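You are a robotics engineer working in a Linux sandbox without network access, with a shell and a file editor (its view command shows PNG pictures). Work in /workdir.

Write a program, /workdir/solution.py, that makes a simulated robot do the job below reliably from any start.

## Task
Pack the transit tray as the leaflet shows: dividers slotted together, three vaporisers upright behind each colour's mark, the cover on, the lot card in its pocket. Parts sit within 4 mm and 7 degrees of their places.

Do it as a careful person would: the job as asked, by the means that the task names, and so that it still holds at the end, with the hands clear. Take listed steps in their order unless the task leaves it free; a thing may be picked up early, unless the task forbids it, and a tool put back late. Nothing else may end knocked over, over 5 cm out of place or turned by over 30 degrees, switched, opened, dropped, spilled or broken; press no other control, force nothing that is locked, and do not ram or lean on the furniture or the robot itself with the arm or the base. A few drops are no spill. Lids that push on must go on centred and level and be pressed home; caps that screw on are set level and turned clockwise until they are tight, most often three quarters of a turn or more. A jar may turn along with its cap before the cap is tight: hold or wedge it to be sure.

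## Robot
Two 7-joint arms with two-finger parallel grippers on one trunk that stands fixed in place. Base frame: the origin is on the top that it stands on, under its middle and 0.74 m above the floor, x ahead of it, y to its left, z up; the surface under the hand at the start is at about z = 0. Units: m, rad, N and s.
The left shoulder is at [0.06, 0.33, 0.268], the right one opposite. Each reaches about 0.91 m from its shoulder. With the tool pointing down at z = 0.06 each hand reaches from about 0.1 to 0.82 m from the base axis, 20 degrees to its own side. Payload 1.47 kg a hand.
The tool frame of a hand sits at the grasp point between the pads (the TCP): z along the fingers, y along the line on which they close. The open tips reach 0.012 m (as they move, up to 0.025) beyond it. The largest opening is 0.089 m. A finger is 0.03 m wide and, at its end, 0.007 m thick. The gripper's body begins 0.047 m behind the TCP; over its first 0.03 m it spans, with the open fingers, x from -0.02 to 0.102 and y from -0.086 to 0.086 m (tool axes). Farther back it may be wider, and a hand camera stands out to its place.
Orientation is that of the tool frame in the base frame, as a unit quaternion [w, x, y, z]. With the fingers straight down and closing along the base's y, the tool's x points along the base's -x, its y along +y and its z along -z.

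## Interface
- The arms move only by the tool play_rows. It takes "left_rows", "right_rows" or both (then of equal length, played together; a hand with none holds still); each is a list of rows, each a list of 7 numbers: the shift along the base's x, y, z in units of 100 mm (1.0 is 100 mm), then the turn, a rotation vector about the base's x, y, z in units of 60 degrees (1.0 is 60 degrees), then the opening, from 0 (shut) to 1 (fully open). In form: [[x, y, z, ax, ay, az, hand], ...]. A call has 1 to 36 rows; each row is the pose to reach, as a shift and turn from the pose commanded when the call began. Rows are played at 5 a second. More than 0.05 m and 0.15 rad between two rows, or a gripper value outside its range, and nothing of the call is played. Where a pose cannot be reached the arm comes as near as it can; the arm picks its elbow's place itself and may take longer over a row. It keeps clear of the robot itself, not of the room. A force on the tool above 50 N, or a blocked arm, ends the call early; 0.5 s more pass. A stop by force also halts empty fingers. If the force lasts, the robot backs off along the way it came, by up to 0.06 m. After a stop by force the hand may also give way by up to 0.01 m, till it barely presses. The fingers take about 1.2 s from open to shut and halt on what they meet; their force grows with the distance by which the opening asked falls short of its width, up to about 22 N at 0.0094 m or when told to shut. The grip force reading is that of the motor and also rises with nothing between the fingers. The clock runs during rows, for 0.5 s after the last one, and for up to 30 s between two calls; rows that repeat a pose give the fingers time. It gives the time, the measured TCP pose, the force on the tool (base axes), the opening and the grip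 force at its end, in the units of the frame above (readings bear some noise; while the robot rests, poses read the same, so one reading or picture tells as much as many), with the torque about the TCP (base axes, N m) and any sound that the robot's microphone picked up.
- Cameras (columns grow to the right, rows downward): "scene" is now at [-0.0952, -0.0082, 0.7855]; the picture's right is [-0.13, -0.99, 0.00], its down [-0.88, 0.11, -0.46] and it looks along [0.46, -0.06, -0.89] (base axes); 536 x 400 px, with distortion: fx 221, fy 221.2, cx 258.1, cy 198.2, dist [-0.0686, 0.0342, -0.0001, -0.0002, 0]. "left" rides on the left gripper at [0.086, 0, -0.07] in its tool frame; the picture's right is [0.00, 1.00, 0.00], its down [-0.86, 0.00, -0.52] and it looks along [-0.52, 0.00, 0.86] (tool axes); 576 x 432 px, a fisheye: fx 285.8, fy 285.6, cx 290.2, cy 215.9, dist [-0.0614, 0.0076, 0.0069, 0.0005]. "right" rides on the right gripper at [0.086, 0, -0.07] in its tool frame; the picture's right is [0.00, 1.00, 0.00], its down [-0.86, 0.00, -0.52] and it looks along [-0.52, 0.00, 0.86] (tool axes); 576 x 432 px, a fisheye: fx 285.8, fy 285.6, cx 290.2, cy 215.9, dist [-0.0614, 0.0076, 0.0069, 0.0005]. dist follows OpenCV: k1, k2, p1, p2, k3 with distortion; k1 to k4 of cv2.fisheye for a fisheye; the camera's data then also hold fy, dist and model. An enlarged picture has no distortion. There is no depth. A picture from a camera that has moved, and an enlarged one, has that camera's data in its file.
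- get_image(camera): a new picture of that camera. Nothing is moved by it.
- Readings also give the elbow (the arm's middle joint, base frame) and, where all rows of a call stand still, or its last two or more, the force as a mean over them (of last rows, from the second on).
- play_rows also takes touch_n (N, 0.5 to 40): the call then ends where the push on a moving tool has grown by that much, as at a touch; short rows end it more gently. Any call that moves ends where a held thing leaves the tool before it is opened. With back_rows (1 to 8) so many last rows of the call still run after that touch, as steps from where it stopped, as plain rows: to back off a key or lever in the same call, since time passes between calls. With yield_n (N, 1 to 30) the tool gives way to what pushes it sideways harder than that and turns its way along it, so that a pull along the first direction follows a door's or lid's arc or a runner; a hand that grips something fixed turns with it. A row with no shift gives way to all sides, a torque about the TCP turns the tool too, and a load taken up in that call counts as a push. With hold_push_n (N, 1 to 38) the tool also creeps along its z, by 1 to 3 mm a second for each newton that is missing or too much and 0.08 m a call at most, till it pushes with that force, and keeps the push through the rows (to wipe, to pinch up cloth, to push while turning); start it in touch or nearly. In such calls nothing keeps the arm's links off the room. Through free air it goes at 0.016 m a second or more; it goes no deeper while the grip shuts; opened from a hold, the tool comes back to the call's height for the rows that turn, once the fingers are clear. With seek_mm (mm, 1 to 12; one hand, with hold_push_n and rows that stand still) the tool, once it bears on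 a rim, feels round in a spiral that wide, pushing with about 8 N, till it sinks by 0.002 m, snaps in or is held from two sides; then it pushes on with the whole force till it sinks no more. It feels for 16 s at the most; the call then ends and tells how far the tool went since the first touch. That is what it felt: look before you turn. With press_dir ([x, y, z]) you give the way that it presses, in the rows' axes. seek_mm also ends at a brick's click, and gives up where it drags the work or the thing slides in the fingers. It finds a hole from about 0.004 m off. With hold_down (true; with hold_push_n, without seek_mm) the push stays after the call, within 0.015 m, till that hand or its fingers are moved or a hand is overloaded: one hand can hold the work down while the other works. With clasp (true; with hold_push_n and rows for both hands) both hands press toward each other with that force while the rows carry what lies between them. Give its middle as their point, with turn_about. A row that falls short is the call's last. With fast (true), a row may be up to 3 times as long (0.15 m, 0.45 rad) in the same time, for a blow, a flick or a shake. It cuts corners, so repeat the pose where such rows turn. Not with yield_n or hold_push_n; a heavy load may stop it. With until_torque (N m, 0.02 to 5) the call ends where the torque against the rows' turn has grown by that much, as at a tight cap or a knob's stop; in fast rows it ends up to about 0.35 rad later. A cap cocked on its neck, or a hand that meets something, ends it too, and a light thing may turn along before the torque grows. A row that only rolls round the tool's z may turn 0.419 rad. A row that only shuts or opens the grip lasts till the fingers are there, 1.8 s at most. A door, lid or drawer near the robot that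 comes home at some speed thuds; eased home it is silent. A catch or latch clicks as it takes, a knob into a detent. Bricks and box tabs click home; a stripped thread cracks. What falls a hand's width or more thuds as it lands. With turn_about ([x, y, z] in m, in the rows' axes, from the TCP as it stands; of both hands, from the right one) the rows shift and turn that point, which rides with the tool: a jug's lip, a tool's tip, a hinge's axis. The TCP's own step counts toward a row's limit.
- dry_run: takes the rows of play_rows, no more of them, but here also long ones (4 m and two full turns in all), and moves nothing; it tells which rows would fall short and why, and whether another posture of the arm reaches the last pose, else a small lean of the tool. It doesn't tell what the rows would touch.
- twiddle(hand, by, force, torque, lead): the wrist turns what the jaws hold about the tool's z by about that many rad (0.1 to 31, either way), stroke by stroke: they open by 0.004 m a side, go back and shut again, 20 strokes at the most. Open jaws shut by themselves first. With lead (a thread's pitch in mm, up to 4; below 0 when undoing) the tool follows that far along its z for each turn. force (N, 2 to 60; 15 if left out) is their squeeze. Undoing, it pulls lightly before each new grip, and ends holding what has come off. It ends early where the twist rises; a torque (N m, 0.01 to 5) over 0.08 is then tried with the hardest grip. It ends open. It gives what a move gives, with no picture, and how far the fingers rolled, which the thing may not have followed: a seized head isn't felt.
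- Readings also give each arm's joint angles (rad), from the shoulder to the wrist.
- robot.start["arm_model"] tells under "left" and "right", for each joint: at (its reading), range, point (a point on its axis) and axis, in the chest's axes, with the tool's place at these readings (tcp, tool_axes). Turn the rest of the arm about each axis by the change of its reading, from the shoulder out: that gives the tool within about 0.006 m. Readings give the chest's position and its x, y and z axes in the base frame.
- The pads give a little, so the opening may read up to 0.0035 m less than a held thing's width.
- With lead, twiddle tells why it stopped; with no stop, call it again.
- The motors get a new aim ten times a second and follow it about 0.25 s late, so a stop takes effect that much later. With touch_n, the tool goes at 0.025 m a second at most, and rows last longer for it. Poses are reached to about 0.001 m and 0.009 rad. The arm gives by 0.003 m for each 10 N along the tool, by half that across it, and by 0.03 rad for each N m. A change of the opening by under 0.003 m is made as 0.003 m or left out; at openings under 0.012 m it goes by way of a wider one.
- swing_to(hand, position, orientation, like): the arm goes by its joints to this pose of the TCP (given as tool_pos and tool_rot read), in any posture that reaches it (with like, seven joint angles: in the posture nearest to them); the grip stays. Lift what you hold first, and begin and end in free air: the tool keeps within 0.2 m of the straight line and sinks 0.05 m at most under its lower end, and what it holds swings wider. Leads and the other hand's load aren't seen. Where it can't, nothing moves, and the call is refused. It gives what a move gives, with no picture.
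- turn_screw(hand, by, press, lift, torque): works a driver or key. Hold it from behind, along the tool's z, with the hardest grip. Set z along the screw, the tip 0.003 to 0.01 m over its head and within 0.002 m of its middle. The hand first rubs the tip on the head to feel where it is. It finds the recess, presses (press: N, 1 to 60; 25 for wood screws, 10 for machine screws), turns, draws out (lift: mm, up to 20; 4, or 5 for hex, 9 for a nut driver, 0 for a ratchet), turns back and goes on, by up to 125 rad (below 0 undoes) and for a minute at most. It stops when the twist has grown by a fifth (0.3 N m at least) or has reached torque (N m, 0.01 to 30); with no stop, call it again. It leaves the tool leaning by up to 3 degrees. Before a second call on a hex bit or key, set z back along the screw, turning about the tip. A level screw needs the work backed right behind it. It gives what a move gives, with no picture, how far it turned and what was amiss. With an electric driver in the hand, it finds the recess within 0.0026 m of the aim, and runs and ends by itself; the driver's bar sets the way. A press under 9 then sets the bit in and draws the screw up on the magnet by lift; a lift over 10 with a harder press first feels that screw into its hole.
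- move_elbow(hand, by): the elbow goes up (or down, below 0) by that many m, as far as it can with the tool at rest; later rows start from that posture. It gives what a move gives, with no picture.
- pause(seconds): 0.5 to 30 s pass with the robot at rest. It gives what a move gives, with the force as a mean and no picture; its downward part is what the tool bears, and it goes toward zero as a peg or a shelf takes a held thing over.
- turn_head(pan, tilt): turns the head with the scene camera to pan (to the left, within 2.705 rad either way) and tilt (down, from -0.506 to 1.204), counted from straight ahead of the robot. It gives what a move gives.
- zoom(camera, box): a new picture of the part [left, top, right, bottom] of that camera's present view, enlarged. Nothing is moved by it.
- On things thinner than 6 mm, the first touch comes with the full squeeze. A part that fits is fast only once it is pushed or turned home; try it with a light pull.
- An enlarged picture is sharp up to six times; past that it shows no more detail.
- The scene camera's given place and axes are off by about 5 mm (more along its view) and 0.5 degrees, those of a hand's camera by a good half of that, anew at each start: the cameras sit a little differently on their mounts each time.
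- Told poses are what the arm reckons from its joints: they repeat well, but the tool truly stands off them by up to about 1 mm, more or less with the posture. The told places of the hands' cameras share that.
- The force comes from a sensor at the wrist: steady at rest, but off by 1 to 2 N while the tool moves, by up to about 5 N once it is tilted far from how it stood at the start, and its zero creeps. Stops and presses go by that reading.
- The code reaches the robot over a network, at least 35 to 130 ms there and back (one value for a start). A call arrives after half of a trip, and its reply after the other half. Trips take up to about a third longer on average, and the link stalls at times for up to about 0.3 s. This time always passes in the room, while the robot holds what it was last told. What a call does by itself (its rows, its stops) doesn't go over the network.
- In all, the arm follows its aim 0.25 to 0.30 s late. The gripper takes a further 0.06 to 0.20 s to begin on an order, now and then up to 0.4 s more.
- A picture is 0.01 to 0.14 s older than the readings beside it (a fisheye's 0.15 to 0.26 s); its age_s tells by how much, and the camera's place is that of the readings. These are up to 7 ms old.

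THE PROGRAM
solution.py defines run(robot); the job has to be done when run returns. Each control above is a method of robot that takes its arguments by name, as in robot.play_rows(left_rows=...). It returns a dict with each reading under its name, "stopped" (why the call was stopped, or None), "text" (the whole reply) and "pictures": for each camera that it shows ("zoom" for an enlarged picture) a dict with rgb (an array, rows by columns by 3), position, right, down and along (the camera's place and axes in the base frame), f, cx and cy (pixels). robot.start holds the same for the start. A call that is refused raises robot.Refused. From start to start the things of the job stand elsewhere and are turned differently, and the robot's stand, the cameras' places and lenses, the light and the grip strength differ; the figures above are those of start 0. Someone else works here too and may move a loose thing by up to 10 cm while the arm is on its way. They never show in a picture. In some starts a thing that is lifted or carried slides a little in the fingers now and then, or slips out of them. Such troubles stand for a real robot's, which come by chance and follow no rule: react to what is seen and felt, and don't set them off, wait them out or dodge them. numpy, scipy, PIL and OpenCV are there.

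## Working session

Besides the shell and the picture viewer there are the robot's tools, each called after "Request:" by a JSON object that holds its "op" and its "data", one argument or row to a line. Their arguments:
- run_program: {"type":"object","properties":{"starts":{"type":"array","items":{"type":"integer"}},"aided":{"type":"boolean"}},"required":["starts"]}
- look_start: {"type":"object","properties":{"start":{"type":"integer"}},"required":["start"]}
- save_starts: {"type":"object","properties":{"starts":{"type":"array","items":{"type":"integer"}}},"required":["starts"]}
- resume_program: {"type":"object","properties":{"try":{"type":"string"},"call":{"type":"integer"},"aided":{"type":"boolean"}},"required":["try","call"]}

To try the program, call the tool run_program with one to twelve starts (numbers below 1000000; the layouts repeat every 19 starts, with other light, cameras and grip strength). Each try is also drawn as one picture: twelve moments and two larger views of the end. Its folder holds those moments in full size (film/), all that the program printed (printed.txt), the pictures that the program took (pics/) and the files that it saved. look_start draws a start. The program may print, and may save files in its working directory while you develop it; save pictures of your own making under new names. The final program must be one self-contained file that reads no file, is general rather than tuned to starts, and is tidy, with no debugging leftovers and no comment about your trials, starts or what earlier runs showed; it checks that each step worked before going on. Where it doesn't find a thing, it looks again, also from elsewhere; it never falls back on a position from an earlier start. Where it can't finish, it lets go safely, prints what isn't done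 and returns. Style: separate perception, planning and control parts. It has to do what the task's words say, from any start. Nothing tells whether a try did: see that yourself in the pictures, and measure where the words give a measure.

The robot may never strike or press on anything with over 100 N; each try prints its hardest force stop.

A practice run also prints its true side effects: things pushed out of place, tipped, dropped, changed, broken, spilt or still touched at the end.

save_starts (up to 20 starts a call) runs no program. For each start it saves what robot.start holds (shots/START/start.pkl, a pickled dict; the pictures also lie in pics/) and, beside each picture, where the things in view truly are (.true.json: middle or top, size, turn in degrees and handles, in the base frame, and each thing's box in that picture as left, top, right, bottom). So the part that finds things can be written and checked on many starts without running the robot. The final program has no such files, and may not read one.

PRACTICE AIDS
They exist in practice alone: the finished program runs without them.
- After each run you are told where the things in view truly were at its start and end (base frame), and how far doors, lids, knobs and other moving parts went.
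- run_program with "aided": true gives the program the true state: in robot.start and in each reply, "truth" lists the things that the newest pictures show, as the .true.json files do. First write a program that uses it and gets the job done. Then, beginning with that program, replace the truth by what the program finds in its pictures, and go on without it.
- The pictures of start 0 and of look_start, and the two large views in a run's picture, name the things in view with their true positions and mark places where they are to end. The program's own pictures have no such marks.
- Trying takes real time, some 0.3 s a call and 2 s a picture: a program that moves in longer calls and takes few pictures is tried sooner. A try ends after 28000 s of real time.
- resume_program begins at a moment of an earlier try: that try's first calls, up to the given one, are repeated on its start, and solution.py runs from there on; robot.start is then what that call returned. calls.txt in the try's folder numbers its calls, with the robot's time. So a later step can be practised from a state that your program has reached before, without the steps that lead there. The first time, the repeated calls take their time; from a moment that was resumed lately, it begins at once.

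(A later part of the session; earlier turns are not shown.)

```bash
cd /workdir && cat src/c_stray.py src/d_rescue.py
```

```text
# =============================================================================
# Perception: parts that have fallen and lie anyhow
# =============================================================================

Setting = namedtuple("Setting", "known alike")      # blocks: of all known things, of those of one colour


def paint(kind, colour):
    """The name of a part's colour."""
    return colour if kind is VAPORISER else {CARD.name: "yellow", COVER.name: "blue"}.get(kind.name, "brown")


def passes_for(colour, sought):
    return colour == sought or (sought == "brown" and colour in ("orange", "yellow"))


def painted_points(kind):
    """Points that fill the coloured bulk of a part."""
    x, y = kind.half
    if kind is VAPORISER:
        across = [(-x + 2, 0), (x - 2, 0), (-8, -y + 2), (8, -y + 2), (-8, y - 2), (8, y - 2)]
        points = [(*spot, z) for spot in across for z in (2, 9, 20, 32, 44, 56, 66, 82, 88)]
        points += [(u, 0, z) for u in (-8, 8) for z in (99, 103, 107)]
    elif kind is COVER:
        points = block(24, 6, (101, 117)).lattice(4)
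    else:
        points = [(u, 0, z) for u in np.linspace(1.5 - x, x - 1.5, 14) for z in (1.5, kind.height - 1.5)]
        points += [(u, 0, z) for u in (1.5 - x, -0.7 * x, 0.15 * x, 0.7 * x, x - 1.5)
                   for z in np.linspace(7, kind.height - 7, 6)]
    return np.array(points, float)


class Hull:
    """For each cell of a region, how well the views that reach it agree on a part's colour (-1 to 1).

    Known blocks hide what lies behind them, and those that are alike in
    colour account for the pixels that they cover. Each coloured pixel is
    widened to slack pixels, so that thin things don't fall between the cells.
    """

    def __init__(self, views, kind, colour, setting, region, cell, slack=1):
        self.low, self.cell, self.eyes = region.low, cell, np.array([view.eye for view in views])
        self.kind, self.centre = kind, painted_points(kind).mean(0)
        self.points = painted_points(kind) - self.centre
        xs, ys, zs = (np.arange(a, b, cell) for a, b in zip(region.low, region.high))
        votes, weights = np.zeros((2, len(zs), len(xs), len(ys)), np.float32)
        for view in views:
            depth = view.depth(view.hand + setting.known)
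            evidence = 2 * cv2.dilate(view.colour(paint(kind, colour)), np.ones((slack, slack))) - 1
            evidence[(view.depth(setting.alike) < FAR) & (evidence > 0)] = 0.0
            for k, z in enumerate(zs):
                grid = np.stack(np.meshgrid(xs, ys, [z], indexing="ij"), -1)[:, :, 0]
                pixels, span = view.project(grid), np.linalg.norm(grid - view.eye, axis=-1)
                weight = (span < sample(depth, pixels) + 2) * view.lens.covers(pixels, 2) * (250.0 / span) ** 3
                votes[k] += weight * sample(evidence, pixels)
                weights[k] += weight
        self.values = np.moveaxis(votes / (weights + 0.06), 0, -1)

    def blobs(self, count):
        """The middles of patches of the colour that are about as large as a part."""
        filled = ramp(self.values, 0.25, 0.55)
        thickness = np.minimum(filled.sum(2), 8.0) / 3
        near, wide = (cv2.GaussianBlur(thickness, (0, 0), size / self.cell, borderType=cv2.BORDER_REPLICATE)
                      for size in (14.0, 45.0))
        mass, cells = near - 1.3 * wide, np.moveaxis(np.indices(near.shape), 0, -1)
        for _ in range(count):
            if mass.max() < 0.06:
                break
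            peak = np.unravel_index(mass.argmax(), mass.shape)
            apart = np.linalg.norm(cells - peak, axis=-1) * self.cell
            yield self.low + self.cell * np.r_[peak, filled[apart < 25].sum(0).argmax()]
            mass[apart < 60] = 0.0

    def fill(self, turns, centres):
        """How well the part fills the colour at these turns and places, the better the more of it shows."""
        spots = turns @ self.points.T + centres[..., None]
        cells = np.moveaxis((spots - self.low[:, None]) / self.cell, -2, 0)
        inside = map_coordinates(self.values, cells, order=1, cval=-1.0) - ramp(spots[..., 2, :], 0.0, -4.0)
        sights = self.eyes - centres.reshape(-1, 3).mean(0)
        spans, faces = np.linalg.norm(sights, axis=1), 1.0 / (np.ptp(self.points, axis=0) + 3.0)
        shown = np.average(abs(sights / spans[:, None] @ turns) @ faces, -1, spans ** -3) / faces.max()
        return inside.mean(-1) * shown ** 0.3

    def score(self, pose):
        return float(self.fill(pose[None, :3, :3], moved(pose, [self.centre]))[0])

    def lay(self, near, walkers=40):
        """Distinct poses near a point at which the part fills the colour best, the best first."""
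        dice, each = np.random.default_rng(0), np.arange(walkers)
        turns, centres = np.tile(np.eye(3), (walkers, 1, 1)), near + dice.normal(size=(walkers, 3)) * (14, 14, 8)
        for stride in np.r_[3.0, 1.0, np.geomspace(0.6, 0.015, 22)]:
            steps = dice.normal(size=(walkers, 100, 6)) * stride * np.linspace(0, 1, 100)[:, None]
            spins = Rotation.from_rotvec(steps[..., 3:].reshape(-1, 3)).as_matrix().reshape(walkers, -1, 3, 3)
            tried = spins @ turns[:, None], centres[:, None] + steps[..., :3] * min(40.0, 20.0 / stride)
            merit = self.fill(*tried)
            turns, centres = (value[each, merit.argmax(1)] for value in tried)
        kept = []
        for k in np.argsort(-merit.max(1)):
            if all(np.linalg.norm(centres[k] - centres[j]) > 8 or abs((turns[k] * turns[j]).sum(0)).min() < 0.96
                   for j in kept):
                kept.append(k)
        return [shift(*centres[k]) @ turn(*Rotation.from_matrix(turns[k]).as_rotvec()) @ shift(*-self.centre)
                for k in kept]


def spot_strays(views, kind, colour, setting, tray):
    """Rough poses at which a fallen part may lie, on the bench or on the tray's load, the likeliest first."""
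    x, y = tray[:2, 3]
    found, poses = [], []
    for region, count in ((block((0, 640), (y - 400, y + 520), (0, 150)), 14),
                          (block((x - 130, x + 130), (y - 150, y + 150), (110, 240)), 1)):
        hull = Hull(views, kind, colour, setting, region, 4.0, 3)
        found += [Fit(pose, hull.score(pose)) for pose in (hull.lay(blob, 16)[0] for blob in hull.blobs(count))]
    for pose, score in sorted(found, key=lambda fit: 0.2 * ramp(distance(fit.pose, tray), 250.0, 600.0) - fit.quality):
        if score > 0.2 and all(np.linalg.norm(middle_of(kind, pose) - middle_of(kind, other)) > 20 for other in poses):
            poses.append(pose)
    return poses


def turned_over(kind, pose, *rotation):
    """The pose of a part that is turned about its middle."""
    return pose @ shift(z=kind.height / 2) @ turn(*rotation) @ shift(z=-kind.height / 2)


def fit_lying(views, kind, guess, clutter):
    """The pose of a part in any attitude, by its edges."""
    def pose(p):
        return turned_over(kind, guess @ shift(*p[:3]), *p[3:])

    values, qualities = settle(views, kind.shape, lambda p, v: inverse(v.camera) @ pose(p),
                               (4.0, 4.0, 4.0, 0.12, 0.12, 0.12), clutter, first=(5.0, 4.0, 3.0))
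    return Fit(pose(values), np.mean(qualities))


def lettering(views, card):
    """The contrast that the views in front of a card show where its lettering should be."""
    spots, contrast = block(22, (-1.2, -1.2), (27, 45)).at(card).lattice(12), 0.0
    for view in views:
        shown = spots[~hidden(spots, view.eye, view.hand)]
        if moved(inverse(card), view.eye)[1] < -25.0 and len(shown) > len(spots) / 2:
            light = np.log(sample(view.smooth, view.project(shown)[None])[..., 1])
            contrast = max(contrast, np.percentile(light, 80) - np.percentile(light, 15))
    return contrast


def locate(views, kind, colour, guess, setting, in_hand=False):
    """The exact pose of a part near a rough one, from close views."""
    points = painted_points(kind)
    centre, reach = moved(guess, points.mean(0)), np.ptp(points, axis=0).max() / 2 + 35
    region = Box(np.eye(4), np.maximum(centre - reach, (-FAR, -FAR, -2.5)), centre + reach)
    hull = Hull(views, kind, colour, setting, region, 2.5)
    starts = [guess] + hull.lay(centre)[:5]
    if kind is COVER:
        handle = moved(starts[1], hull.centre) - hull.centre
        starts = [on_table(*handle[:2], heading(starts[1]) + yaw, handle[2]) for yaw in around(0.1, 0.05)]
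    elif kind is not CARD:
        starts += [turned_over(kind, start, np.pi) for start in starts]
    if kind is VAPORISER and in_hand:       # it can't have turned end over end
        starts = [start for start in starts if start[:3, 2] @ guess[:3, 2] > 0.5]
    fits = [fit_lying(views, kind, start, setting.known) for start in starts]
    pose, quality = max(fits, key=lambda fit: fit.quality * (hull.score(fit.pose) + 0.1))
    ways = [pose] + [turned_over(kind, pose, *np.pi * axis) for axis in np.eye(3)[0 if kind is CARD else 2:]]
    ways.sort(key=lambda way: np.linalg.norm(rotation_between(way, guess)))
    pose = max(ways, key=lambda way: max(lettering(views, way), 0.1)) if kind is CARD else ways[0]
    return Fit(pose, quality * ramp(hull.score(pose), 0.0, 0.25))


def at_rest(kind, pose):
    """A part's pose with a side flat on the bench, if it's nearly so."""
    axis = abs(pose[2, :3]).argmax()
    up, middle = pose[:3, axis] * np.sign(pose[2, axis]), middle_of(kind, pose)
    flat = (shift(*middle[:2], (*kind.half, kind.height / 2)[axis]) @ turn(*np.cross(up, (0, 0, 1)))
            @ shift(*-middle) @ pose)
    corners = bulk(kind)[0].lattice()
    return flat if abs(moved(flat, corners) - moved(pose, corners)).max() < 3.0 else pose


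# =============================================================================
# Planning: taking up a fallen part and passing it from hand to hand
# =============================================================================

PASS_Z = 330.0          # of the TCP when a part is passed on
PASS_COST, EASY, HOPELESS = 2.0, 9.0, 20.0
SLACK = 10.0            # by which the fingers stand open round such a part

Lift = namedtuple("Lift", "cost model grasp tool gape")     # gape: the opening at which the fingers meet the part
Push = namedtuple("Push", "cost model tool way")
Exchange = namedtuple("Exchange", "cost pose grasp")


def cheapest(options):
    return options[0].cost if options else np.inf


def axes(x, z):
    """The turn whose z axis lies along z and whose x axis lies as near to x as it can."""
    z = z / np.linalg.norm(z)
    y = np.cross(z, x) / np.linalg.norm(np.cross(z, x))
    return turn(*Rotation.from_matrix(np.c_[np.cross(y, z), y, z]).as_rotvec())


def other_grasps(kind):
    """All ways to hold a part across one of its sizes; the fingers come square on to the edges of a plate."""
    half = np.array([*kind.half, 45.0 if kind is VAPORISER else kind.height / 2])
    for across in np.flatnonzero(half < 31.0) if kind is not COVER else ():
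        side, u, v = np.roll(np.eye(3), -across, axis=0)
        by_edges = kind is not VAPORISER and across != 1
        depths = ((0.5, half[1] + 5.0), (1.0, half[1] - 0.3)) if by_edges else ((0.3, 7.0), (0.8, 2.0))
        room = np.maximum(half - (7.0 if by_edges else 14.0), 0.0)
        spots = [np.linspace(-r, r, 1 + int(np.ceil(r / 9.0))) for r in (room @ u, room @ v)]
        for angle, a, b, (cost, depth) in itertools.product(np.arange(16) * np.pi / 8, *spots, depths):
            ahead, width = np.cos(angle) * u + np.sin(angle) * v, 2 * half[across]
            if by_edges and abs(ahead[1]) < 0.99:
                continue
            tips = shift(*a * u + b * v + depth * ahead) @ shift(z=half[2])
            pose = tips @ axes(np.cross(side, ahead), ahead) @ shift(z=-fingertip(width))
            if separation([box.at(pose) for box in hand_blocks(width + 1.0)], bulk(kind)) > 0:
                yield from (Grasp(cost, width, pose @ turn(z=roll)) for roll in (0.0, np.pi))


def side_by_side(one, other):
    """Whether two hands can hold a part at once, and each draw back from it."""
    def hand(grasp, back):
        return hand_at(grasp.pose @ shift(z=-back), grasp.width + SLACK)

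    return one.pose[:3, 2] @ other.pose[:3, 2] < 0.4 and all(
        separation(hand(one, first), hand(other, second)) > 3.0 for first, second in ((0, 0), (35, 0), (0, 35)))


def ready(side, grasp, ends):
    """Those of some ways to put a part in that are open to a hand that holds it so."""
    return [end for end in ends if end.model.side == side and np.allclose(end.grasp.pose, grasp.pose)]


def onward(side, grasp, ends):
    """What it costs to get a part from a grasp to its place; ends is sorted by cost."""
    costs = [end.cost for end in ready(side, grasp, ends)] + [ends[0].cost + 3 * PASS_COST]
    passed = (end.cost + PASS_COST for end in ends if end.model.side != side and side_by_side(grasp, end.grasp))
    return min(costs + [next(passed, np.inf)])


def way_in(tool):
    """The poses through which the hand comes down and then along its fingers to a grasp."""
    poised = tool @ shift(z=-45.0)
    return [shift(z=max(20.0, 220.0 - poised[2, 3])) @ poised, poised, tool]


def bites(part):
    """Grasps of a fallen part, each with a price, the tool's pose and the opening at which the fingers meet it.

    The fingers may come in steeper than a plate leans; they right it as they shut.
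    """
    for grasp in grasps(part.kind)[:2]:
        yield grasp.cost, grasp, part.pose @ grasp.pose, grasp.width
    for grasp in other_grasps(part.kind):
        square = part.pose @ grasp.pose
        yield grasp.cost, grasp, square, grasp.width
        if grasp.width < 6.0 and abs(square[2, 1]) > 0.3:
            pads = shift(z=FINGERTIP - 8.0)
            for skew in (0.3, 0.45, 0.6):
                tool = square @ pads @ turn(x=skew * np.sign(square[2, 1])) @ inverse(pads)
                gape = grasp.width + 18.0 * np.tan(skew)
                if separation(hand_at(tool, gape + 2.0), part.blocks()) > 0:
                    yield grasp.cost + 5 * skew, grasp, tool, gape


def lifts(fees, scene, part, ends, pushed=np.eye(4)):
    """The ways to take up a fallen part, as it lies or once it has been pushed, the cheapest first."""
    obstacles, clear, found = scene.blocks(but=part) + scene.fixtures(), [], []
    for price, grasp, tool, gape in bites(Part(part.kind, pushed @ part.pose)):
        tilt = np.arccos(np.clip(-tool[2, 2], -1, 1))
        if tilt > 1.1 or separation(hand_at(tool, gape + SLACK), [BENCH]) < -0.5:
            continue
        poses = [tool @ shift(z=-back) for back in (0.0, 20.0, 45.0)] + [shift(z=45.0) @ way_in(tool)[1]]
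        gap = min(clearance(pose, gape + SLACK, obstacles) for pose in poses)
        tried = sum(distance(tool, other) < 25 and np.linalg.norm(rotation_between(tool, other)) < 0.3
                    for other in scene.fumbled)
        if gap > -2.0:
            price += 2 * tilt + 2 * ramp(gap, 10.0, 0.0) + 4 * ramp(gap, 0.5, -2.0) + 3 * tried + near_leaflets(tool)
            clear.append(Lift(price, None, grasp, tool, gape))
    for lift, (model, fee) in itertools.product(sorted(clear, key=lambda lift: lift.cost)[:60], fees.items()):
        cost = lift.cost + fee + max(map(model.strain, way_in(lift.tool)[::2]))
        if np.isfinite(cost):
            found.append(lift._replace(cost=cost + onward(model.side, lift.grasp, ends) - ends[0].cost, model=model))
    return sorted(found, key=lambda lift: lift.cost)


def ways_out(part, obstacles, quarter, length):
    """Level shifts of a length that don't jam a part, each with a cost and the frame of the side to be pushed."""
    def room(way):
        return separation([b.at(shift(*way)) for b in part.blocks()], obstacles)

    middle, along = middle_of(part.kind, part.pose), part.pose[:3, 2 if part.kind is VAPORISER else 0]
    corners, tight = np.vstack([b.lattice() for b in part.blocks()]), min(room((0, 0, 0)), 0.0)
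    z = max(corners[:, 2].min(), 0.0) + min(0.4 * np.ptp(corners[:, 2]), 8.0)
    side = on_table(*middle[:2], np.arctan2(along[1], along[0]) + quarter * np.pi / 2, z)
    for drift in around(0.31, 0.15):
        way = (side @ turn(z=drift))[:3, 0] * length
        gaps = [room(way * t) for t in (0.1, 0.2, 0.4, 0.6, 0.8, 1.0)]
        if min(gaps) > tight - 3.0:
            cost = length / 60 + 3 * abs(drift) - min(*gaps, tight) - 0.1 * min(gaps[-1], 20.0)
            yield cost, side @ shift(moved(inverse(side), corners)[:, 0].min()), way


def pushers(obstacles, side, way):
    """The poses, each with a cost, from which the shut fingers can push a side of a part along a way."""
    for yaw, (aside, lean) in itertools.product(
            np.arange(4) * np.pi / 2, ((0.0, 0.0), (6.0, 0.0), (-6.0, 0.0), (5.0, -0.3), (-5.0, 0.3))):
        behind = 18.0 + 3.0 * abs(np.cos(yaw))
        tool = side @ shift(-behind, aside) @ turn(x=lean) @ turn(z=yaw) @ shift(z=FINGERTIP) @ POINT_DOWN
        poses = [shift(*way * t) @ tool for t in (1.0, 0.67, 0.33, 0.0)] + way_in(tool)[:2]
        gap = min(clearance(pose, 0.0, obstacles) for pose in poses)
        if gap > 0.5 and separation(hand_at(tool, 0.0), [BENCH]) > -0.5:
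            yield 0.15 * abs(aside) + abs(lean) + 2 * ramp(gap, 8.0, 0.0), tool


def pushes(fees, scene, part, ends):
    """The ways to push a part to where it can be gripped, or at least elsewhere, the cheapest first."""
    obstacles, found = scene.blocks(but=part) + scene.fixtures() + pillar_blocks(), []
    for quarter, length in itertools.product(range(4), (48.0, 72.0, 100.0, 135.0)):
        clear = sorted((Push(price + cost, None, tool, way)
                        for price, side, way in ways_out(part, obstacles, quarter, length)
                        for cost, tool in pushers(obstacles, side, way)), key=lambda push: push.cost)
        if not clear:
            continue
        after = lifts(fees, scene, part, ends, shift(*clear[0].way * (1 - 8.0 / length)))
        for push, (model, fee) in itertools.product(clear[:8], fees.items()):
            cost = push.cost + fee + max(model.strain(shift(*push.way * t) @ push.tool) for t in (0.0, 1.0))
            if np.isfinite(cost):
                found.append(push._replace(cost=cost + (after[0].cost if after else HOPELESS), model=model))
    return sorted(found, key=lambda push: push.cost)


def presentations(giver, held, wanted):
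    """Poses of a part in front of the robot at which both hands lean in on it from their own sides."""
    first, second = held.pose[:3, 2], wanted.pose[:3, 2]
    across = axes(first + second + 0.1 * held.pose[:3, 0], first - second)
    between = shift(*(held.pose[:3, 3] + wanted.pose[:3, 3]) / 2) @ across
    level = axes(np.array([0, 0, -1.0]), np.array([0, -giver.base[1], 0]))
    for x, yaw, pitch in itertools.product((310.0, 390.0), (0.0, -0.5, 0.5), (0.0, -0.5, 0.5)):
        yield 0.5 * (abs(yaw) + abs(pitch)), on_table(x, 0, yaw, PASS_Z) @ turn(y=pitch) @ level @ inverse(between)


def exchanges(giver, taker, kind, held, ends):
    """The ways to pass a held part to the other hand, the cheapest first."""
    def priced(some):
        return [(grasp.cost + onward(taker.side, grasp, ends), grasp) for grasp in some if side_by_side(held, grasp)]

    wanted, found = priced(grasps(kind)[:2]), []
    if not any(cost < ends[0].cost + PASS_COST + 1.0 for cost, _ in wanted):
        wanted += [(cost + 2 * ramp(held.pose[:3, 2] @ grasp.pose[:3, 2], 0.0, -1.0), grasp)
                   for cost, grasp in priced(other_grasps(kind))]
    for price, grasp in sorted(wanted, key=lambda choice: choice[0])[:8]:
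        for fee, pose in presentations(giver, held, grasp):
            cost = price + fee + giver.strain(pose @ held.pose)
            cost += max(taker.strain(pose @ grasp.pose @ shift(z=-back)) for back in (0.0, 150.0))
            if np.isfinite(cost):
                found.append(Exchange(cost, pose, grasp))
    return sorted(found, key=lambda exchange: exchange.cost)


def sidelong(tool):
    """Poses behind a grasp from which the hand camera sees both sides of a part, and its edge."""
    return [tool @ shift(z=40.0) @ turn(x=angle) @ shift(z=-130.0) for angle in (-0.45, 0.45, 0.0)]


def set_down(model, part, grasp):
    """The pose in which a part that is held so stands on the bench where it lay, the hand straight above it."""
    tools = [on_table(*middle_of(part.kind, part.pose)[:2], heading(part.pose) + yaw) @ POINT_DOWN
             for yaw in (0.0, np.pi)]
    pose = min(tools, key=lambda tool: abs(model.roll(tool))) @ inverse(grasp.pose)
    return shift(z=-min(b.at(pose).lattice()[:, 2].min() for b in bulk(part.kind))) @ pose
```

```bash
cd /workdir && cat src/d_plan.py
```

```text
# =============================================================================
# Planning: what is where, and what is to go where
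# =============================================================================

CARD_LEAN = np.radians(14.0)    # keeps the hand off the cover while the card goes in


@dataclass(eq=False)
class Part:
    """A part that still stands outside the tray."""
    kind: Kind
    pose: np.ndarray
    colour: str = ""
    slot: int = None            # in the rack
    stray: bool = False         # it has fallen, or stands anyhow

    def blocks(self, margin=0.0):
        return [b.at(self.pose) for b in bulk(self.kind, margin)]


@dataclass(eq=False)
class Place:
    """A part's place in the frame of the tray.

    The part is let go at the pose release. On its way there it meets a guide
    at each of the heights above that pose that guides lists.
    """
    kind: Kind
    seat: np.ndarray
    release: np.ndarray
    guides: tuple
    colour: str = ""
    tried: bool = False         # a part has been brought to it
    filled: bool = False

    def __str__(self):
        return f"{self.colour} {self.kind.name}".strip()

    def takes(self, part):
        return part.kind is self.kind and part.colour == self.colour

    def holds(self, tray, part):
        """Whether a part sits here already."""
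        seats = [tray @ self.seat @ turn(z=yaw) for yaw in ways_round(self.kind)]
        return self.takes(part) and any(
            distance(seat, part.pose) < 3.0 and np.linalg.norm(rotation_between(seat, part.pose)) < 0.09
            for seat in seats)


def ways_round(kind):
    """All parts but the card fit either way round."""
    return (0.0,) if kind is CARD else (0.0, np.pi)


def packing_list(marks):
    """All places, in the order of the leaflet."""
    crest = FLOOR + LONG.height
    places = []
    for side in (1, -1):
        seat = shift(0, side * PITCH_Y / 2, FLOOR)
        places.append(Place(LONG, seat, seat, (RIM - FLOOR,)))
    for k in (0, -1, 1):
        seat = on_table(k * PITCH_X, 0, np.pi / 2, FLOOR)
        short_by = SHORT.height - SHORT.grip_z + 2.0    # the fingers don't fit between the long ones
        places.append(Place(SHORT, seat, seat @ shift(z=short_by),
                            (crest - FLOOR - short_by, RIM - FLOOR - short_by, 23.0 - short_by)))
    for k, colour in enumerate(marks):
        for row in (0, 1, -1):
            seat = shift((k - 1.5) * PITCH_X, row * PITCH_Y, FLOOR)
            places.append(Place(VAPORISER, seat, seat, (crest - FLOOR, RIM - FLOOR), colour))
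    seat = shift(z=LEDGE)
    places.append(Place(COVER, seat, seat, (RIM - LEDGE,)))
    upright = turn(z=np.pi / 2)
    places.append(Place(CARD, shift(POCKET_X, 0, FLOOR) @ upright,
                        shift(POCKET_X - 0.7, 0, 16.0) @ turn(y=CARD_LEAN) @ upright, (POCKET_TOP - 16.0,)))
    return places


class Scene:
    """The tray, its places and the parts that are still outside it."""

    def __init__(self):
        self.tray = self.rack = None
        self.boards = []
        self.places = []
        self.loose = []
        self.doubted = []       # poses at which a closer look did not bear a part out
        self.fumbled = []       # poses of the tool at which a grasp went wrong

    def furnish(self, rack):
        """Notes the rack, and the boards that stand behind it."""
        self.rack, self.boards = rack, [b.at(shift(*moved(rack, (0, RACK_END, 0)))) for b in BOARDS]

    def doubts(self, pose):
        return sum(distance(pose, other) < 12.0 for other in self.doubted)

    def candidates(self, place):
        """The standing parts that may go to a place next; the rack is emptied from its front."""
        parts = [part for part in self.loose if place.takes(part) and not part.stray]
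        return parts if place.kind is VAPORISER else parts[:1]

    def unfilled(self):
        return [place for place in self.places if not place.filled]

    def due(self):
        """The next place of each colour in the present step of the leaflet."""
        step = [place for place in self.unfilled() if place.kind is self.unfilled()[0].kind]
        return [place for k, place in enumerate(step) if not any(map(place.takes, step[:k]))]

    def lacking(self):
        """The open places for which no part is known."""
        places = self.unfilled()
        return [place for k, place in enumerate(places)
                if sum(map(place.takes, places[k:])) > sum(map(place.takes, self.loose))]

    def packed(self, *kinds):
        return [place for place in self.places if place.filled and (place.kind in kinds or not kinds)]

    def landmarks(self, kind, pose):
        """The shape by which to find the tray under a held part, and the blocks that hide some of it."""
        if kind is COVER:
            return LOAD, [bulk(COVER, 1.0)[1].at(pose)]
        held = [b.at(pose) for b in bulk(kind, 0.7)]
        if kind is CARD:
            return COVERED, held
        dividers = [(place.kind, place.seat) for place in self.packed(LONG, SHORT)]
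        return tray_shape(dividers), self.blocks(margin=1.5) + held

    def parts(self, but=None):
        """All parts but one, whether loose or packed; the card's pocket is left to the tray."""
        packed = [Part(place.kind, self.tray @ place.seat, place.colour)
                  for place in self.packed(LONG, SHORT, VAPORISER) if place is not but]
        return [part for part in self.loose if part is not but] + packed

    def blocks(self, but=None, margin=0.0):
        return [b for part in self.parts(but) for b in part.blocks(margin)]

    def fixtures(self):
        """Blocks for the tray, the cover on it, the rack and the boards."""
        cover = [b.at(place.seat) for place in self.packed(COVER) for b in bulk(COVER)]
        return [b.at(self.tray) for b in TRAY.solids + cover] + [b.at(self.rack) for b in RACK_BLOCKS] + self.boards

    def setting(self, kind, colour):
        """What is known to stand round a part that is sought."""
        alike = [part for part in self.parts() if passes_for(paint(part.kind, part.colour), paint(kind, colour))]
        return Setting(self.blocks(margin=1.5) + self.fixtures() + pillar_blocks(),
                       [b for part in alike for b in part.blocks(3.0)] + self.boards + pillar_blocks(25.0))


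# =============================================================================
# Planning: the arms' reach, grasps and paths
# =============================================================================

CARRY_Z = 135.0         # of a carried part's underside
CLEAR_Z = 140.0 + FINGERTIP     # of the TCP when the fingers pass over everything
TRAVEL_Z = 300.0        # of the TCP when the arm swings
SLANT = {LONG.name: 0.07, SHORT.name: 0.11}     # at which a divider enters its grooves
PILLARS = ((60.0, 330.0, 50.0), (60.0, -330.0, 50.0), (0.0, 0.0, 45.0))     # x, y, radius

Grasp = namedtuple("Grasp", "cost width pose")      # the tool's pose in the part's frame
Route = namedtuple("Route", "cost model part grasp release")    # released in the tray's frame


class ArmModel:
    """The kinematics of one arm with its forearm at a given roll.

    Rolled over, the wrist stands beyond the hand, which spares the elbow close to the arm's base.
    """

    def __init__(self, start, side, forearm=0.0):
        model = start["arm_model"][side]
        chest = shift(*1000 * np.array(start["chest position"]))
        chest[:3, :3] = np.transpose(start["chest axes"])
        tool = shift(*1000 * np.array(model["tcp"]))
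        tool[:3, :3] = Rotation.from_matrix(np.transpose(model["tool_axes"])).as_matrix()
        self.side, self.forearm, self.tool = side, forearm, chest @ tool
        self.rest, self.limits = np.array(model["at"]), np.array(model["range"])
        self.points = moved(chest, 1000 * np.array(model["point"]))
        self.axes = np.array(model["axis"]) @ chest[:3, :3].T
        self.base = self.points[0, :2]

    def forward(self, angles):
        """The tool's pose and the Jacobian."""
        chain, axes, points = np.eye(4), [], []
        for axis, point, angle in zip(self.axes, self.points, angles - self.rest):
            axes.append(chain[:3, :3] @ axis)
            points.append(moved(chain, point))
            chain = chain @ shift(*point) @ turn(*axis * angle) @ shift(*-point)
        pose = chain @ self.tool
        return pose, np.vstack([np.cross(axes, pose[:3, 3] - points).T, np.transpose(axes)])

    def polar(self, pose):
        """The distance and the bearing of a pose from the arm's base."""
        x, y = pose[:2, 3] - self.base
        return np.hypot(x, y), np.arctan2(y, x)

    def roll(self, pose):
        """The hand's heading against the outward direction; the wrist ends near half a turn."""
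        return wrap(heading(pose) - self.polar(pose)[1] + self.forearm * self.axes[0, 2])

    def posture(self, pose):
        """Joint angles for a pose, or None."""
        weights = np.array([1, 1, 1, 300, 300, 300]) / 1000
        angles = np.array([0.8, -0.5, -0.6, 2.4, self.forearm, -1.1, 0.0] if self.forearm else
                          [0.0, -0.3, 0.0, 2.2, 0.0, 1.3, 0.0])
        angles[0] += self.polar(pose)[1] * self.axes[0, 2]
        free = [0, 1, 2, 3, 5, 6] if self.forearm else [0, 1, 3, 4, 5, 6]
        angles[6] = rotation_between(self.forward(angles)[0], pose)[2] * self.forward(angles)[1][5, 6]
        for _ in range(40):
            reached, jacobian = self.forward(angles)
            error = weights * np.r_[pose[:3, 3] - reached[:3, 3], rotation_between(reached, pose)]
            if np.linalg.norm(error) < 1e-4:
                angles[6] = wrap(angles[6])
                return angles
            slopes = weights[:, None] * jacobian[:, free]
            change = slopes.T @ np.linalg.solve(slopes @ slopes.T + 1e-4 * np.eye(6), error)
            angles[free] += change * min(1.0, 0.4 / abs(change).max())
        return None

    def strain(self, pose):
        """A cost that grows as a pose nears the ends of the arm's reach."""
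        angles = self.posture(pose)
        if angles is None:
            return np.inf
        room = np.minimum(angles - self.limits[:, 0], self.limits[:, 1] - angles)
        folded = self.limits[3, 1] - angles[3]
        if min(room[[1, 4, 5, 6]]) < 0.06 or folded < -0.03:
            return np.inf
        span = pose[:2, 3] - self.base
        post = np.linalg.norm(self.base + span * np.clip(-self.base @ span / (span @ span), 0, 1))
        other_arm = np.linalg.norm(moved(pose, [(0, 0, 0), (60, 0, -70)])[:, :2] - self.base * (1, -1), axis=1)
        return (4 * ramp(post, 140.0, 95.0) + 6 * ramp(other_arm.min(), 235.0, 195.0)
                + 3 * ramp(abs(angles[5]), 0.4, 0.1)
                + 2 * ramp(room[5], 0.3, 0.06) + 3 * ramp(folded, 0.2, -0.03) + 3 * ramp(angles[3], 1.3, 0.6)
                + ramp(room[6], 0.7, 0.0) * (1 + 3 * ramp(folded, 0.15, -0.1) + 4 * bool(self.forearm)))

    def overhead(self, pose, z):
        """A pose that the arm can take at a height over another, or as nearly over it as it can."""
        beyond = max(0.0, 1.0 - 380.0 / self.polar(pose)[0]) * bool(self.forearm)
        return shift(*beyond * (self.base - pose[:2, 3]), max(0.0, z - pose[2, 3])) @ pose

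    def path(self, start, end, direct=False):
        """Poses from one to another that keep off the arm's base and, unless direct, the wrist's end stop."""
        (near, first), (far, last) = self.polar(start), self.polar(end)
        rolled = self.roll(end) - self.roll(start)
        if abs(wrap(heading(end) - heading(start))) < 0.3 and distance(start, end) < 60:
            rolled = wrap(rolled)
        yaw = 0.0 if direct else last - first + rolled
        lean = rotation_between(turn(z=yaw) @ start, end)
        keep_off = min(near, far, 260.0)
        nearest = np.linalg.norm(np.linspace(start[:2, 3], end[:2, 3], 30) - self.base, axis=1).min()
        stretch = np.clip(keep_off / nearest, 1.0, 6.0)
        count = int(max(stretch * distance(start, end) / 27, (abs(yaw) + np.linalg.norm(lean)) / 0.09)) + 2
        poses = []
        for t in (1 - np.cos(np.pi * np.arange(1, count + 1) / count)) / 2:
            pose = turn(*lean * t) @ turn(z=yaw * t) @ start
            pose[:3, 3] = (1 - t) * start[:3, 3] + t * end[:3, 3]
            outward = pose[:2, 3] - self.base
            pose[:2, 3] = self.base + outward * max(1.0, keep_off / np.linalg.norm(outward))
            poses.append(pose)
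        return poses


def pillar_blocks(margin=0.0):
    return [block(r + margin, r + margin, (0, 250 + 5 * margin)).at(shift(x, y)) for x, y, r in PILLARS]


def hand_at(pose, opening):
    return [b.at(pose) for b in hand_blocks(opening) + WRIST_BLOCKS]


def clearance(pose, opening, obstacles):
    """The least distance of the hand at a pose from some blocks and from the robot's pillars."""
    hand = hand_at(pose, opening)
    points = np.vstack([b.lattice(3) for b in hand])
    gaps = [(np.hypot(points[:, 0] - x, points[:, 1] - y) - radius).min() for x, y, radius in PILLARS]
    return min(gaps + [separation(hand, [b for b in obstacles if b.gap(pose[None, :3, 3])[0] < 240])])


def grasps(kind):
    """The ways to hold a part by its top."""
    ways = [(0.0, kind.width, 0.0, 0.0)]
    if kind is VAPORISER:
        ways += [(2.5, 22.6, np.pi / 2, 0.0)]
        ways += [(cost + 4 * abs(pitch), width, yaw, pitch) for cost, width, yaw, _ in ways
                 for pitch in (-0.45, -0.25, 0.25, 0.45)]
    return [Grasp(cost, width, shift(z=kind.grip_z + 9 * abs(pitch)) @ turn(z=yaw + side) @ turn(y=pitch)
                  @ shift(z=FINGERTIP) @ POINT_DOWN)
            for cost, width, yaw, pitch in ways for side in (0.0, np.pi)]


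def approach_opening(width):
    return width + (24.0 if width > 6 else 9.0)


def lookout(part, grasp):
    """The pose above a grasp from which the hand camera examines a part."""
    tool = part.pose @ grasp.pose
    if part.kind is VAPORISER:
        return shift(z=60.0) @ tool
    if part.kind is COVER:
        return shift(z=100.0) @ tool
    return shift(*-30.0 * part.pose[:3, 1]) @ shift(z=140.0 - part.kind.grip_z) @ tool


def lifted(part_pose, grasp):
    """The tool's pose when a part has been raised along its own axis to the carrying height."""
    return part_pose @ shift(z=CARRY_Z - part_pose[2, 3]) @ grasp.pose


def endings(fees, scene, part, place, grasp):
    """The ways to put in a part that is held so; fees tells what using each arm's model costs."""
    for (model, fee), yaw in itertools.product(fees.items(), ways_round(place.kind)):
        release = place.release @ turn(z=yaw)
        tool = scene.tray @ release @ grasp.pose
        cost = fee + grasp.cost + 3 * ramp(clearance(tool, grasp.width, []), 15.0, -5.0)
        cost += max(model.strain(tool), model.strain(lifted(scene.tray @ release, grasp)))
        if np.isfinite(cost):
            yield Route(cost, model, part, grasp, release)


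def near_leaflets(tool):
    """A cost that grows as the hand's camera nears the boards at the back of the bench."""
    return ramp(moved(tool, CAMERA_MOUNT[:3, 3])[0], 480.0, 620.0)


def routes(fees, scene, part, place):
    """The ways to take a standing part to its place."""
    obstacles = scene.blocks(but=part)
    found = []
    for grasp in grasps(part.kind):
        if found and grasp.cost > min(route.cost for route in found) + 3.0:
            continue
        tool = part.pose @ grasp.pose
        gap = clearance(tool, approach_opening(grasp.width), obstacles)
        if gap < 0.5:
            continue
        for route in endings(fees, scene, part, place, grasp):
            model = route.model
            cost = route.cost + near_leaflets(tool) + 2 * ramp(gap, 12.0, 0.0) * (part.kind is VAPORISER)
            cost += 0.1 * abs(model.roll(scene.tray @ route.release @ grasp.pose) - model.roll(tool))
            cost += max(model.strain(tool), model.strain(lifted(part.pose, grasp)))
            if np.isfinite(cost):
                found.append(route._replace(cost=cost))
    return found


def slanted(kind, level, slide, tilt, depth):
    """A divider's pose against its place, when it is tilted about a level of its leading end."""
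    return shift(slide + kind.half[0], 0, level) @ turn(y=tilt) @ shift(-kind.half[0], 0, -depth)


def way_down(tray, route):
    """The poses that the tool goes through as it puts a part in."""
    end, kind = tray @ route.release, route.part.kind
    slants = [end @ slanted(kind, 0.0, 0.0, SLANT[kind.name], -25.0)] if kind.name in SLANT else []
    return [lifted(end, route.grasp)] + [pose @ route.grasp.pose for pose in slants + [end]]


def descent(start, end, care):
    """Heights from start down to end, closely spaced round those where a touch is likely."""
    heights, z = [], start
    while z > end + 1e-6:
        slow = any(-3.0 < z - level <= 3.5 + 1e-6 for level in care)
        ahead = [level + 3.5 for level in care if level + 3.5 < z - 1e-6]
        z = max(end, z - 1.2) if slow else max([end, z - 30.0] + ahead)
        heights += [z] * (2 if not slow and z in ahead else 1)
    return heights


def viewpoints(model, centre, obstacles, boards):
    """Poses from which a hand camera looks at a spot: some choices for each quarter turn round it."""
    quarters = []
    for quarter in range(4):
        choices = []
        for swing, out in itertools.product((0.0, -0.5, 0.5), (35.0, 0.0, -35.0)):
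            yaw = (quarter - 1) * np.pi / 2 + swing
            pose = centre @ turn(z=yaw) @ shift(out, 0, (200.0, 250.0)[quarter % 2]) @ POINT_DOWN
            cost = model.strain(pose) + 5 * ramp(clearance(pose, FULL_OPENING, obstacles), 25.0, 0.0)
            if cost < 5 and separation(hand_at(pose, FULL_OPENING), boards) > 35.0:
                choices.append((cost + abs(swing) + abs(out - 35) / 70, pose))
        quarters.append([pose for _, pose in sorted(choices, key=lambda choice: choice[0])[:3]])
    return [choices for choices in quarters if choices]
```

```bash
cd /workdir && cat src/e_arm.py
```

```text
# =============================================================================
# Control: one arm
# =============================================================================

class Setback(Exception):
    """A step did not work out as planned."""


class Arm:
    """Moves one arm by absolute poses and takes pictures with its camera."""

    def __init__(self, robot, side):
        self.robot, self.side = robot, side
        self.plain, self.rolled_over = ArmModel(robot.start, side), ArmModel(robot.start, side, 2.8)
        self.model = self.plain
        self.reply = robot.start
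        self.aim, self.opening = self.pose, min(self.width, FULL_OPENING)
        self.mount, self.calibrated = CAMERA_MOUNT, False
        self.lens = Lens(robot.start["pictures"][side])
        self.bench = bench_colour(robot.start["pictures"][side]["rgb"])

    def reading(self, name):
        return np.array(self.reply[f"{self.side}_{name}"], float)

    @property
    def pose(self):
        pose = shift(*1000 * self.reading("tool_pos"))
        pose[:3, :3] = Rotation.from_quat(np.roll(self.reading("tool_rot"), -1)).as_matrix()
        return pose

    @property
    def width(self):
        return 1000 * float(self.reading("grip_width"))

    def rows(self, poses):
        """Rows for some poses, counted from the pose that is commanded now."""
        rows, before = [], np.zeros(3)
        for pose in poses:
            spin = rotation_between(self.aim, pose)
            other_way = spin * (1 - 2 * np.pi / max(np.linalg.norm(spin), 1e-9))
            before = min(spin, other_way, key=lambda s: np.linalg.norm(s - before))
            rows.append([*(pose[:3, 3] - self.aim[:3, 3]) / 100, *before / np.radians(60),
                         self.opening / FULL_OPENING])
        return {f"{self.side}_rows": np.array(rows).tolist()}

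    def follow(self, poses, touch=None):
        """Plays a path; returns why it was stopped, or None."""
        options = {"touch_n": touch} if touch else {}
        for first in range(0, len(poses), 36):
            stretch = poses[first:first + 36]
            self.reply = self.robot.play_rows(**self.rows(stretch), **options)
            if self.reply["stopped"]:
                self.aim = self.pose
                return self.reply["stopped"]
            self.aim = stretch[-1]
            if not touch and distance(self.aim, self.pose) > 1.3:
                self.aim = self.pose
        return None

    def move(self, pose, direct=False, touch=None):
        """Goes to a pose through free air; with touch, it feels for what may be in the way."""
        stopped = self.follow(self.model.path(self.aim, pose, direct), touch)
        if stopped or distance(self.pose, pose) > 8.0:
            raise Setback(f"the {self.side} arm was held up: {stopped}")

    def lower(self, line, start, end, care, touch):
        """Feels its way down through the poses line(height); returns the height that it reaches."""
        stopped = self.follow([line(z) for z in descent(start, end, care)], touch)
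        height = (self.pose[:3, 3] - line(0.0)[:3, 3]) @ (line(1.0)[:3, 3] - line(0.0)[:3, 3])
        if stopped:
            self.aim = line(height)
        return height

    def rise(self, z):
        if self.aim[2, 3] < z - 1.0:
            self.move(shift(z=z - self.aim[2, 3]) @ self.aim)

    def retreat(self, z):
        """Lifts the hand clear of the things and then on to a height, as far as the arm allows."""
        self.rise(CLEAR_Z)
        if self.aim[2, 3] < z - 1.0:
            self.follow(self.model.path(self.aim, self.model.overhead(self.aim, z)))

    def swing(self, pose, model):
        """Goes to a pose high over the things, by the joints or else along a path."""
        like = model.posture(pose)
        if like is None:
            return False
        try:
            self.reply = self.robot.swing_to(
                hand=self.side, position=(pose[:3, 3] / 1000).tolist(),
                orientation=np.roll(Rotation.from_matrix(pose[:3, :3]).as_quat(), 1).tolist(),
                like=np.clip(like, *model.limits.T).tolist())
            self.aim = pose
        except self.robot.Refused:
            if self.reaches([pose]):
                self.follow(self.model.path(self.aim, pose))
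        self.model = self.rolled_over if self.reading("joint angles")[4] > 1.8 else self.plain
        arrived = not self.reply["stopped"] and distance(pose, self.pose) < 3.0
        if not arrived:
            self.aim = self.pose
        return arrived

    def travel(self, pose, model=None):
        """Brings the hand to a pose over the things; False if it is out of reach."""
        model = model or self.plain
        turned = abs(model.roll(pose) - model.roll(self.aim))
        if distance(self.aim, pose) > 70.0 or turned > 0.5 or model is not self.model:
            self.retreat(TRAVEL_Z)
            if not self.swing(model.overhead(pose, TRAVEL_Z), model):
                return False
        if distance(self.aim, pose) < 0.5 and np.linalg.norm(rotation_between(self.aim, pose)) < 0.005:
            return True
        if not self.reaches([pose]):
            return False
        self.move(pose)
        return True

    def reaches(self, poses, direct=False):
        """Whether the arm, from its present posture, can go through some poses in turn."""
        rows = []
        for start, end in zip([self.aim] + poses, poses):
            rows += self.model.path(start, end, direct)[::-1][::5][::-1]
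        return "every row is in reach" in self.robot.dry_run(**self.rows(rows[:36]))["text"]

    def grip(self, opening):
        self.opening = opening
        self.reply = self.robot.play_rows(**self.rows([self.aim] * 2))

    def close_on(self, width, askew=0.0):
        """Shuts the fingers on something of a known width, or opens them again."""
        opening = self.opening
        self.grip(0.0)
        if not -1.0 < self.width - width < 2.0 + askew:
            self.grip(opening)
            raise Setback("the fingers missed it")

    def take(self, pose, width, askew=0.0):
        """Feels its way along the fingers to a pose and grips there; backs off if that fails."""
        start = self.aim
        try:
            short = self.lower(lambda z: pose @ shift(z=-z), distance(start, pose), -0.5, (8.0, 2.0), 2.5)
            if short > 3.5:
                raise Setback("the fingers met something before it")
            if self.reply["stopped"]:       # the tips come forward as they shut
                self.move(self.aim @ shift(z=fingertip(self.opening) - fingertip(width) - 0.1), True)
            self.close_on(width, askew)
        except Setback:
            self.move(start, True)
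            raise

    def look(self, points=None, lowest=400):
        """A wide view, or one that is enlarged on those of some points above a pixel row."""
        self.reply = self.robot.pause(seconds=0.5)
        if points is None:
            picture = self.robot.get_image(camera=self.side)["pictures"][self.side]
            self.bench = bench_colour(picture["rgb"])
        else:
            pixels = self.lens.project(moved(inverse(self.pose @ self.mount), points))
            pixels[:, 1] = np.minimum(pixels[:, 1], lowest)
            low, high = pixels.min(0) - 5, pixels.max(0) + 5
            half = np.clip((high - low).max() / 2, 48, self.lens.size[1] / 2)
            middle = np.clip((low + high) / 2, half, self.lens.size - half)
            box = np.rint([*middle - half, *middle + half]).astype(int).tolist()
            picture = self.robot.zoom(camera=self.side, box=box)["pictures"]["zoom"]
        axes = Rotation.from_matrix(np.transpose([picture[k] for k in ("right", "down", "along")]))
        tool = self.pose
        tool[:3, :3] = axes.as_matrix() @ CAMERA_MOUNT[:3, :3].T
        return View(picture, tool, self.width, self.mount, self.bench)
```

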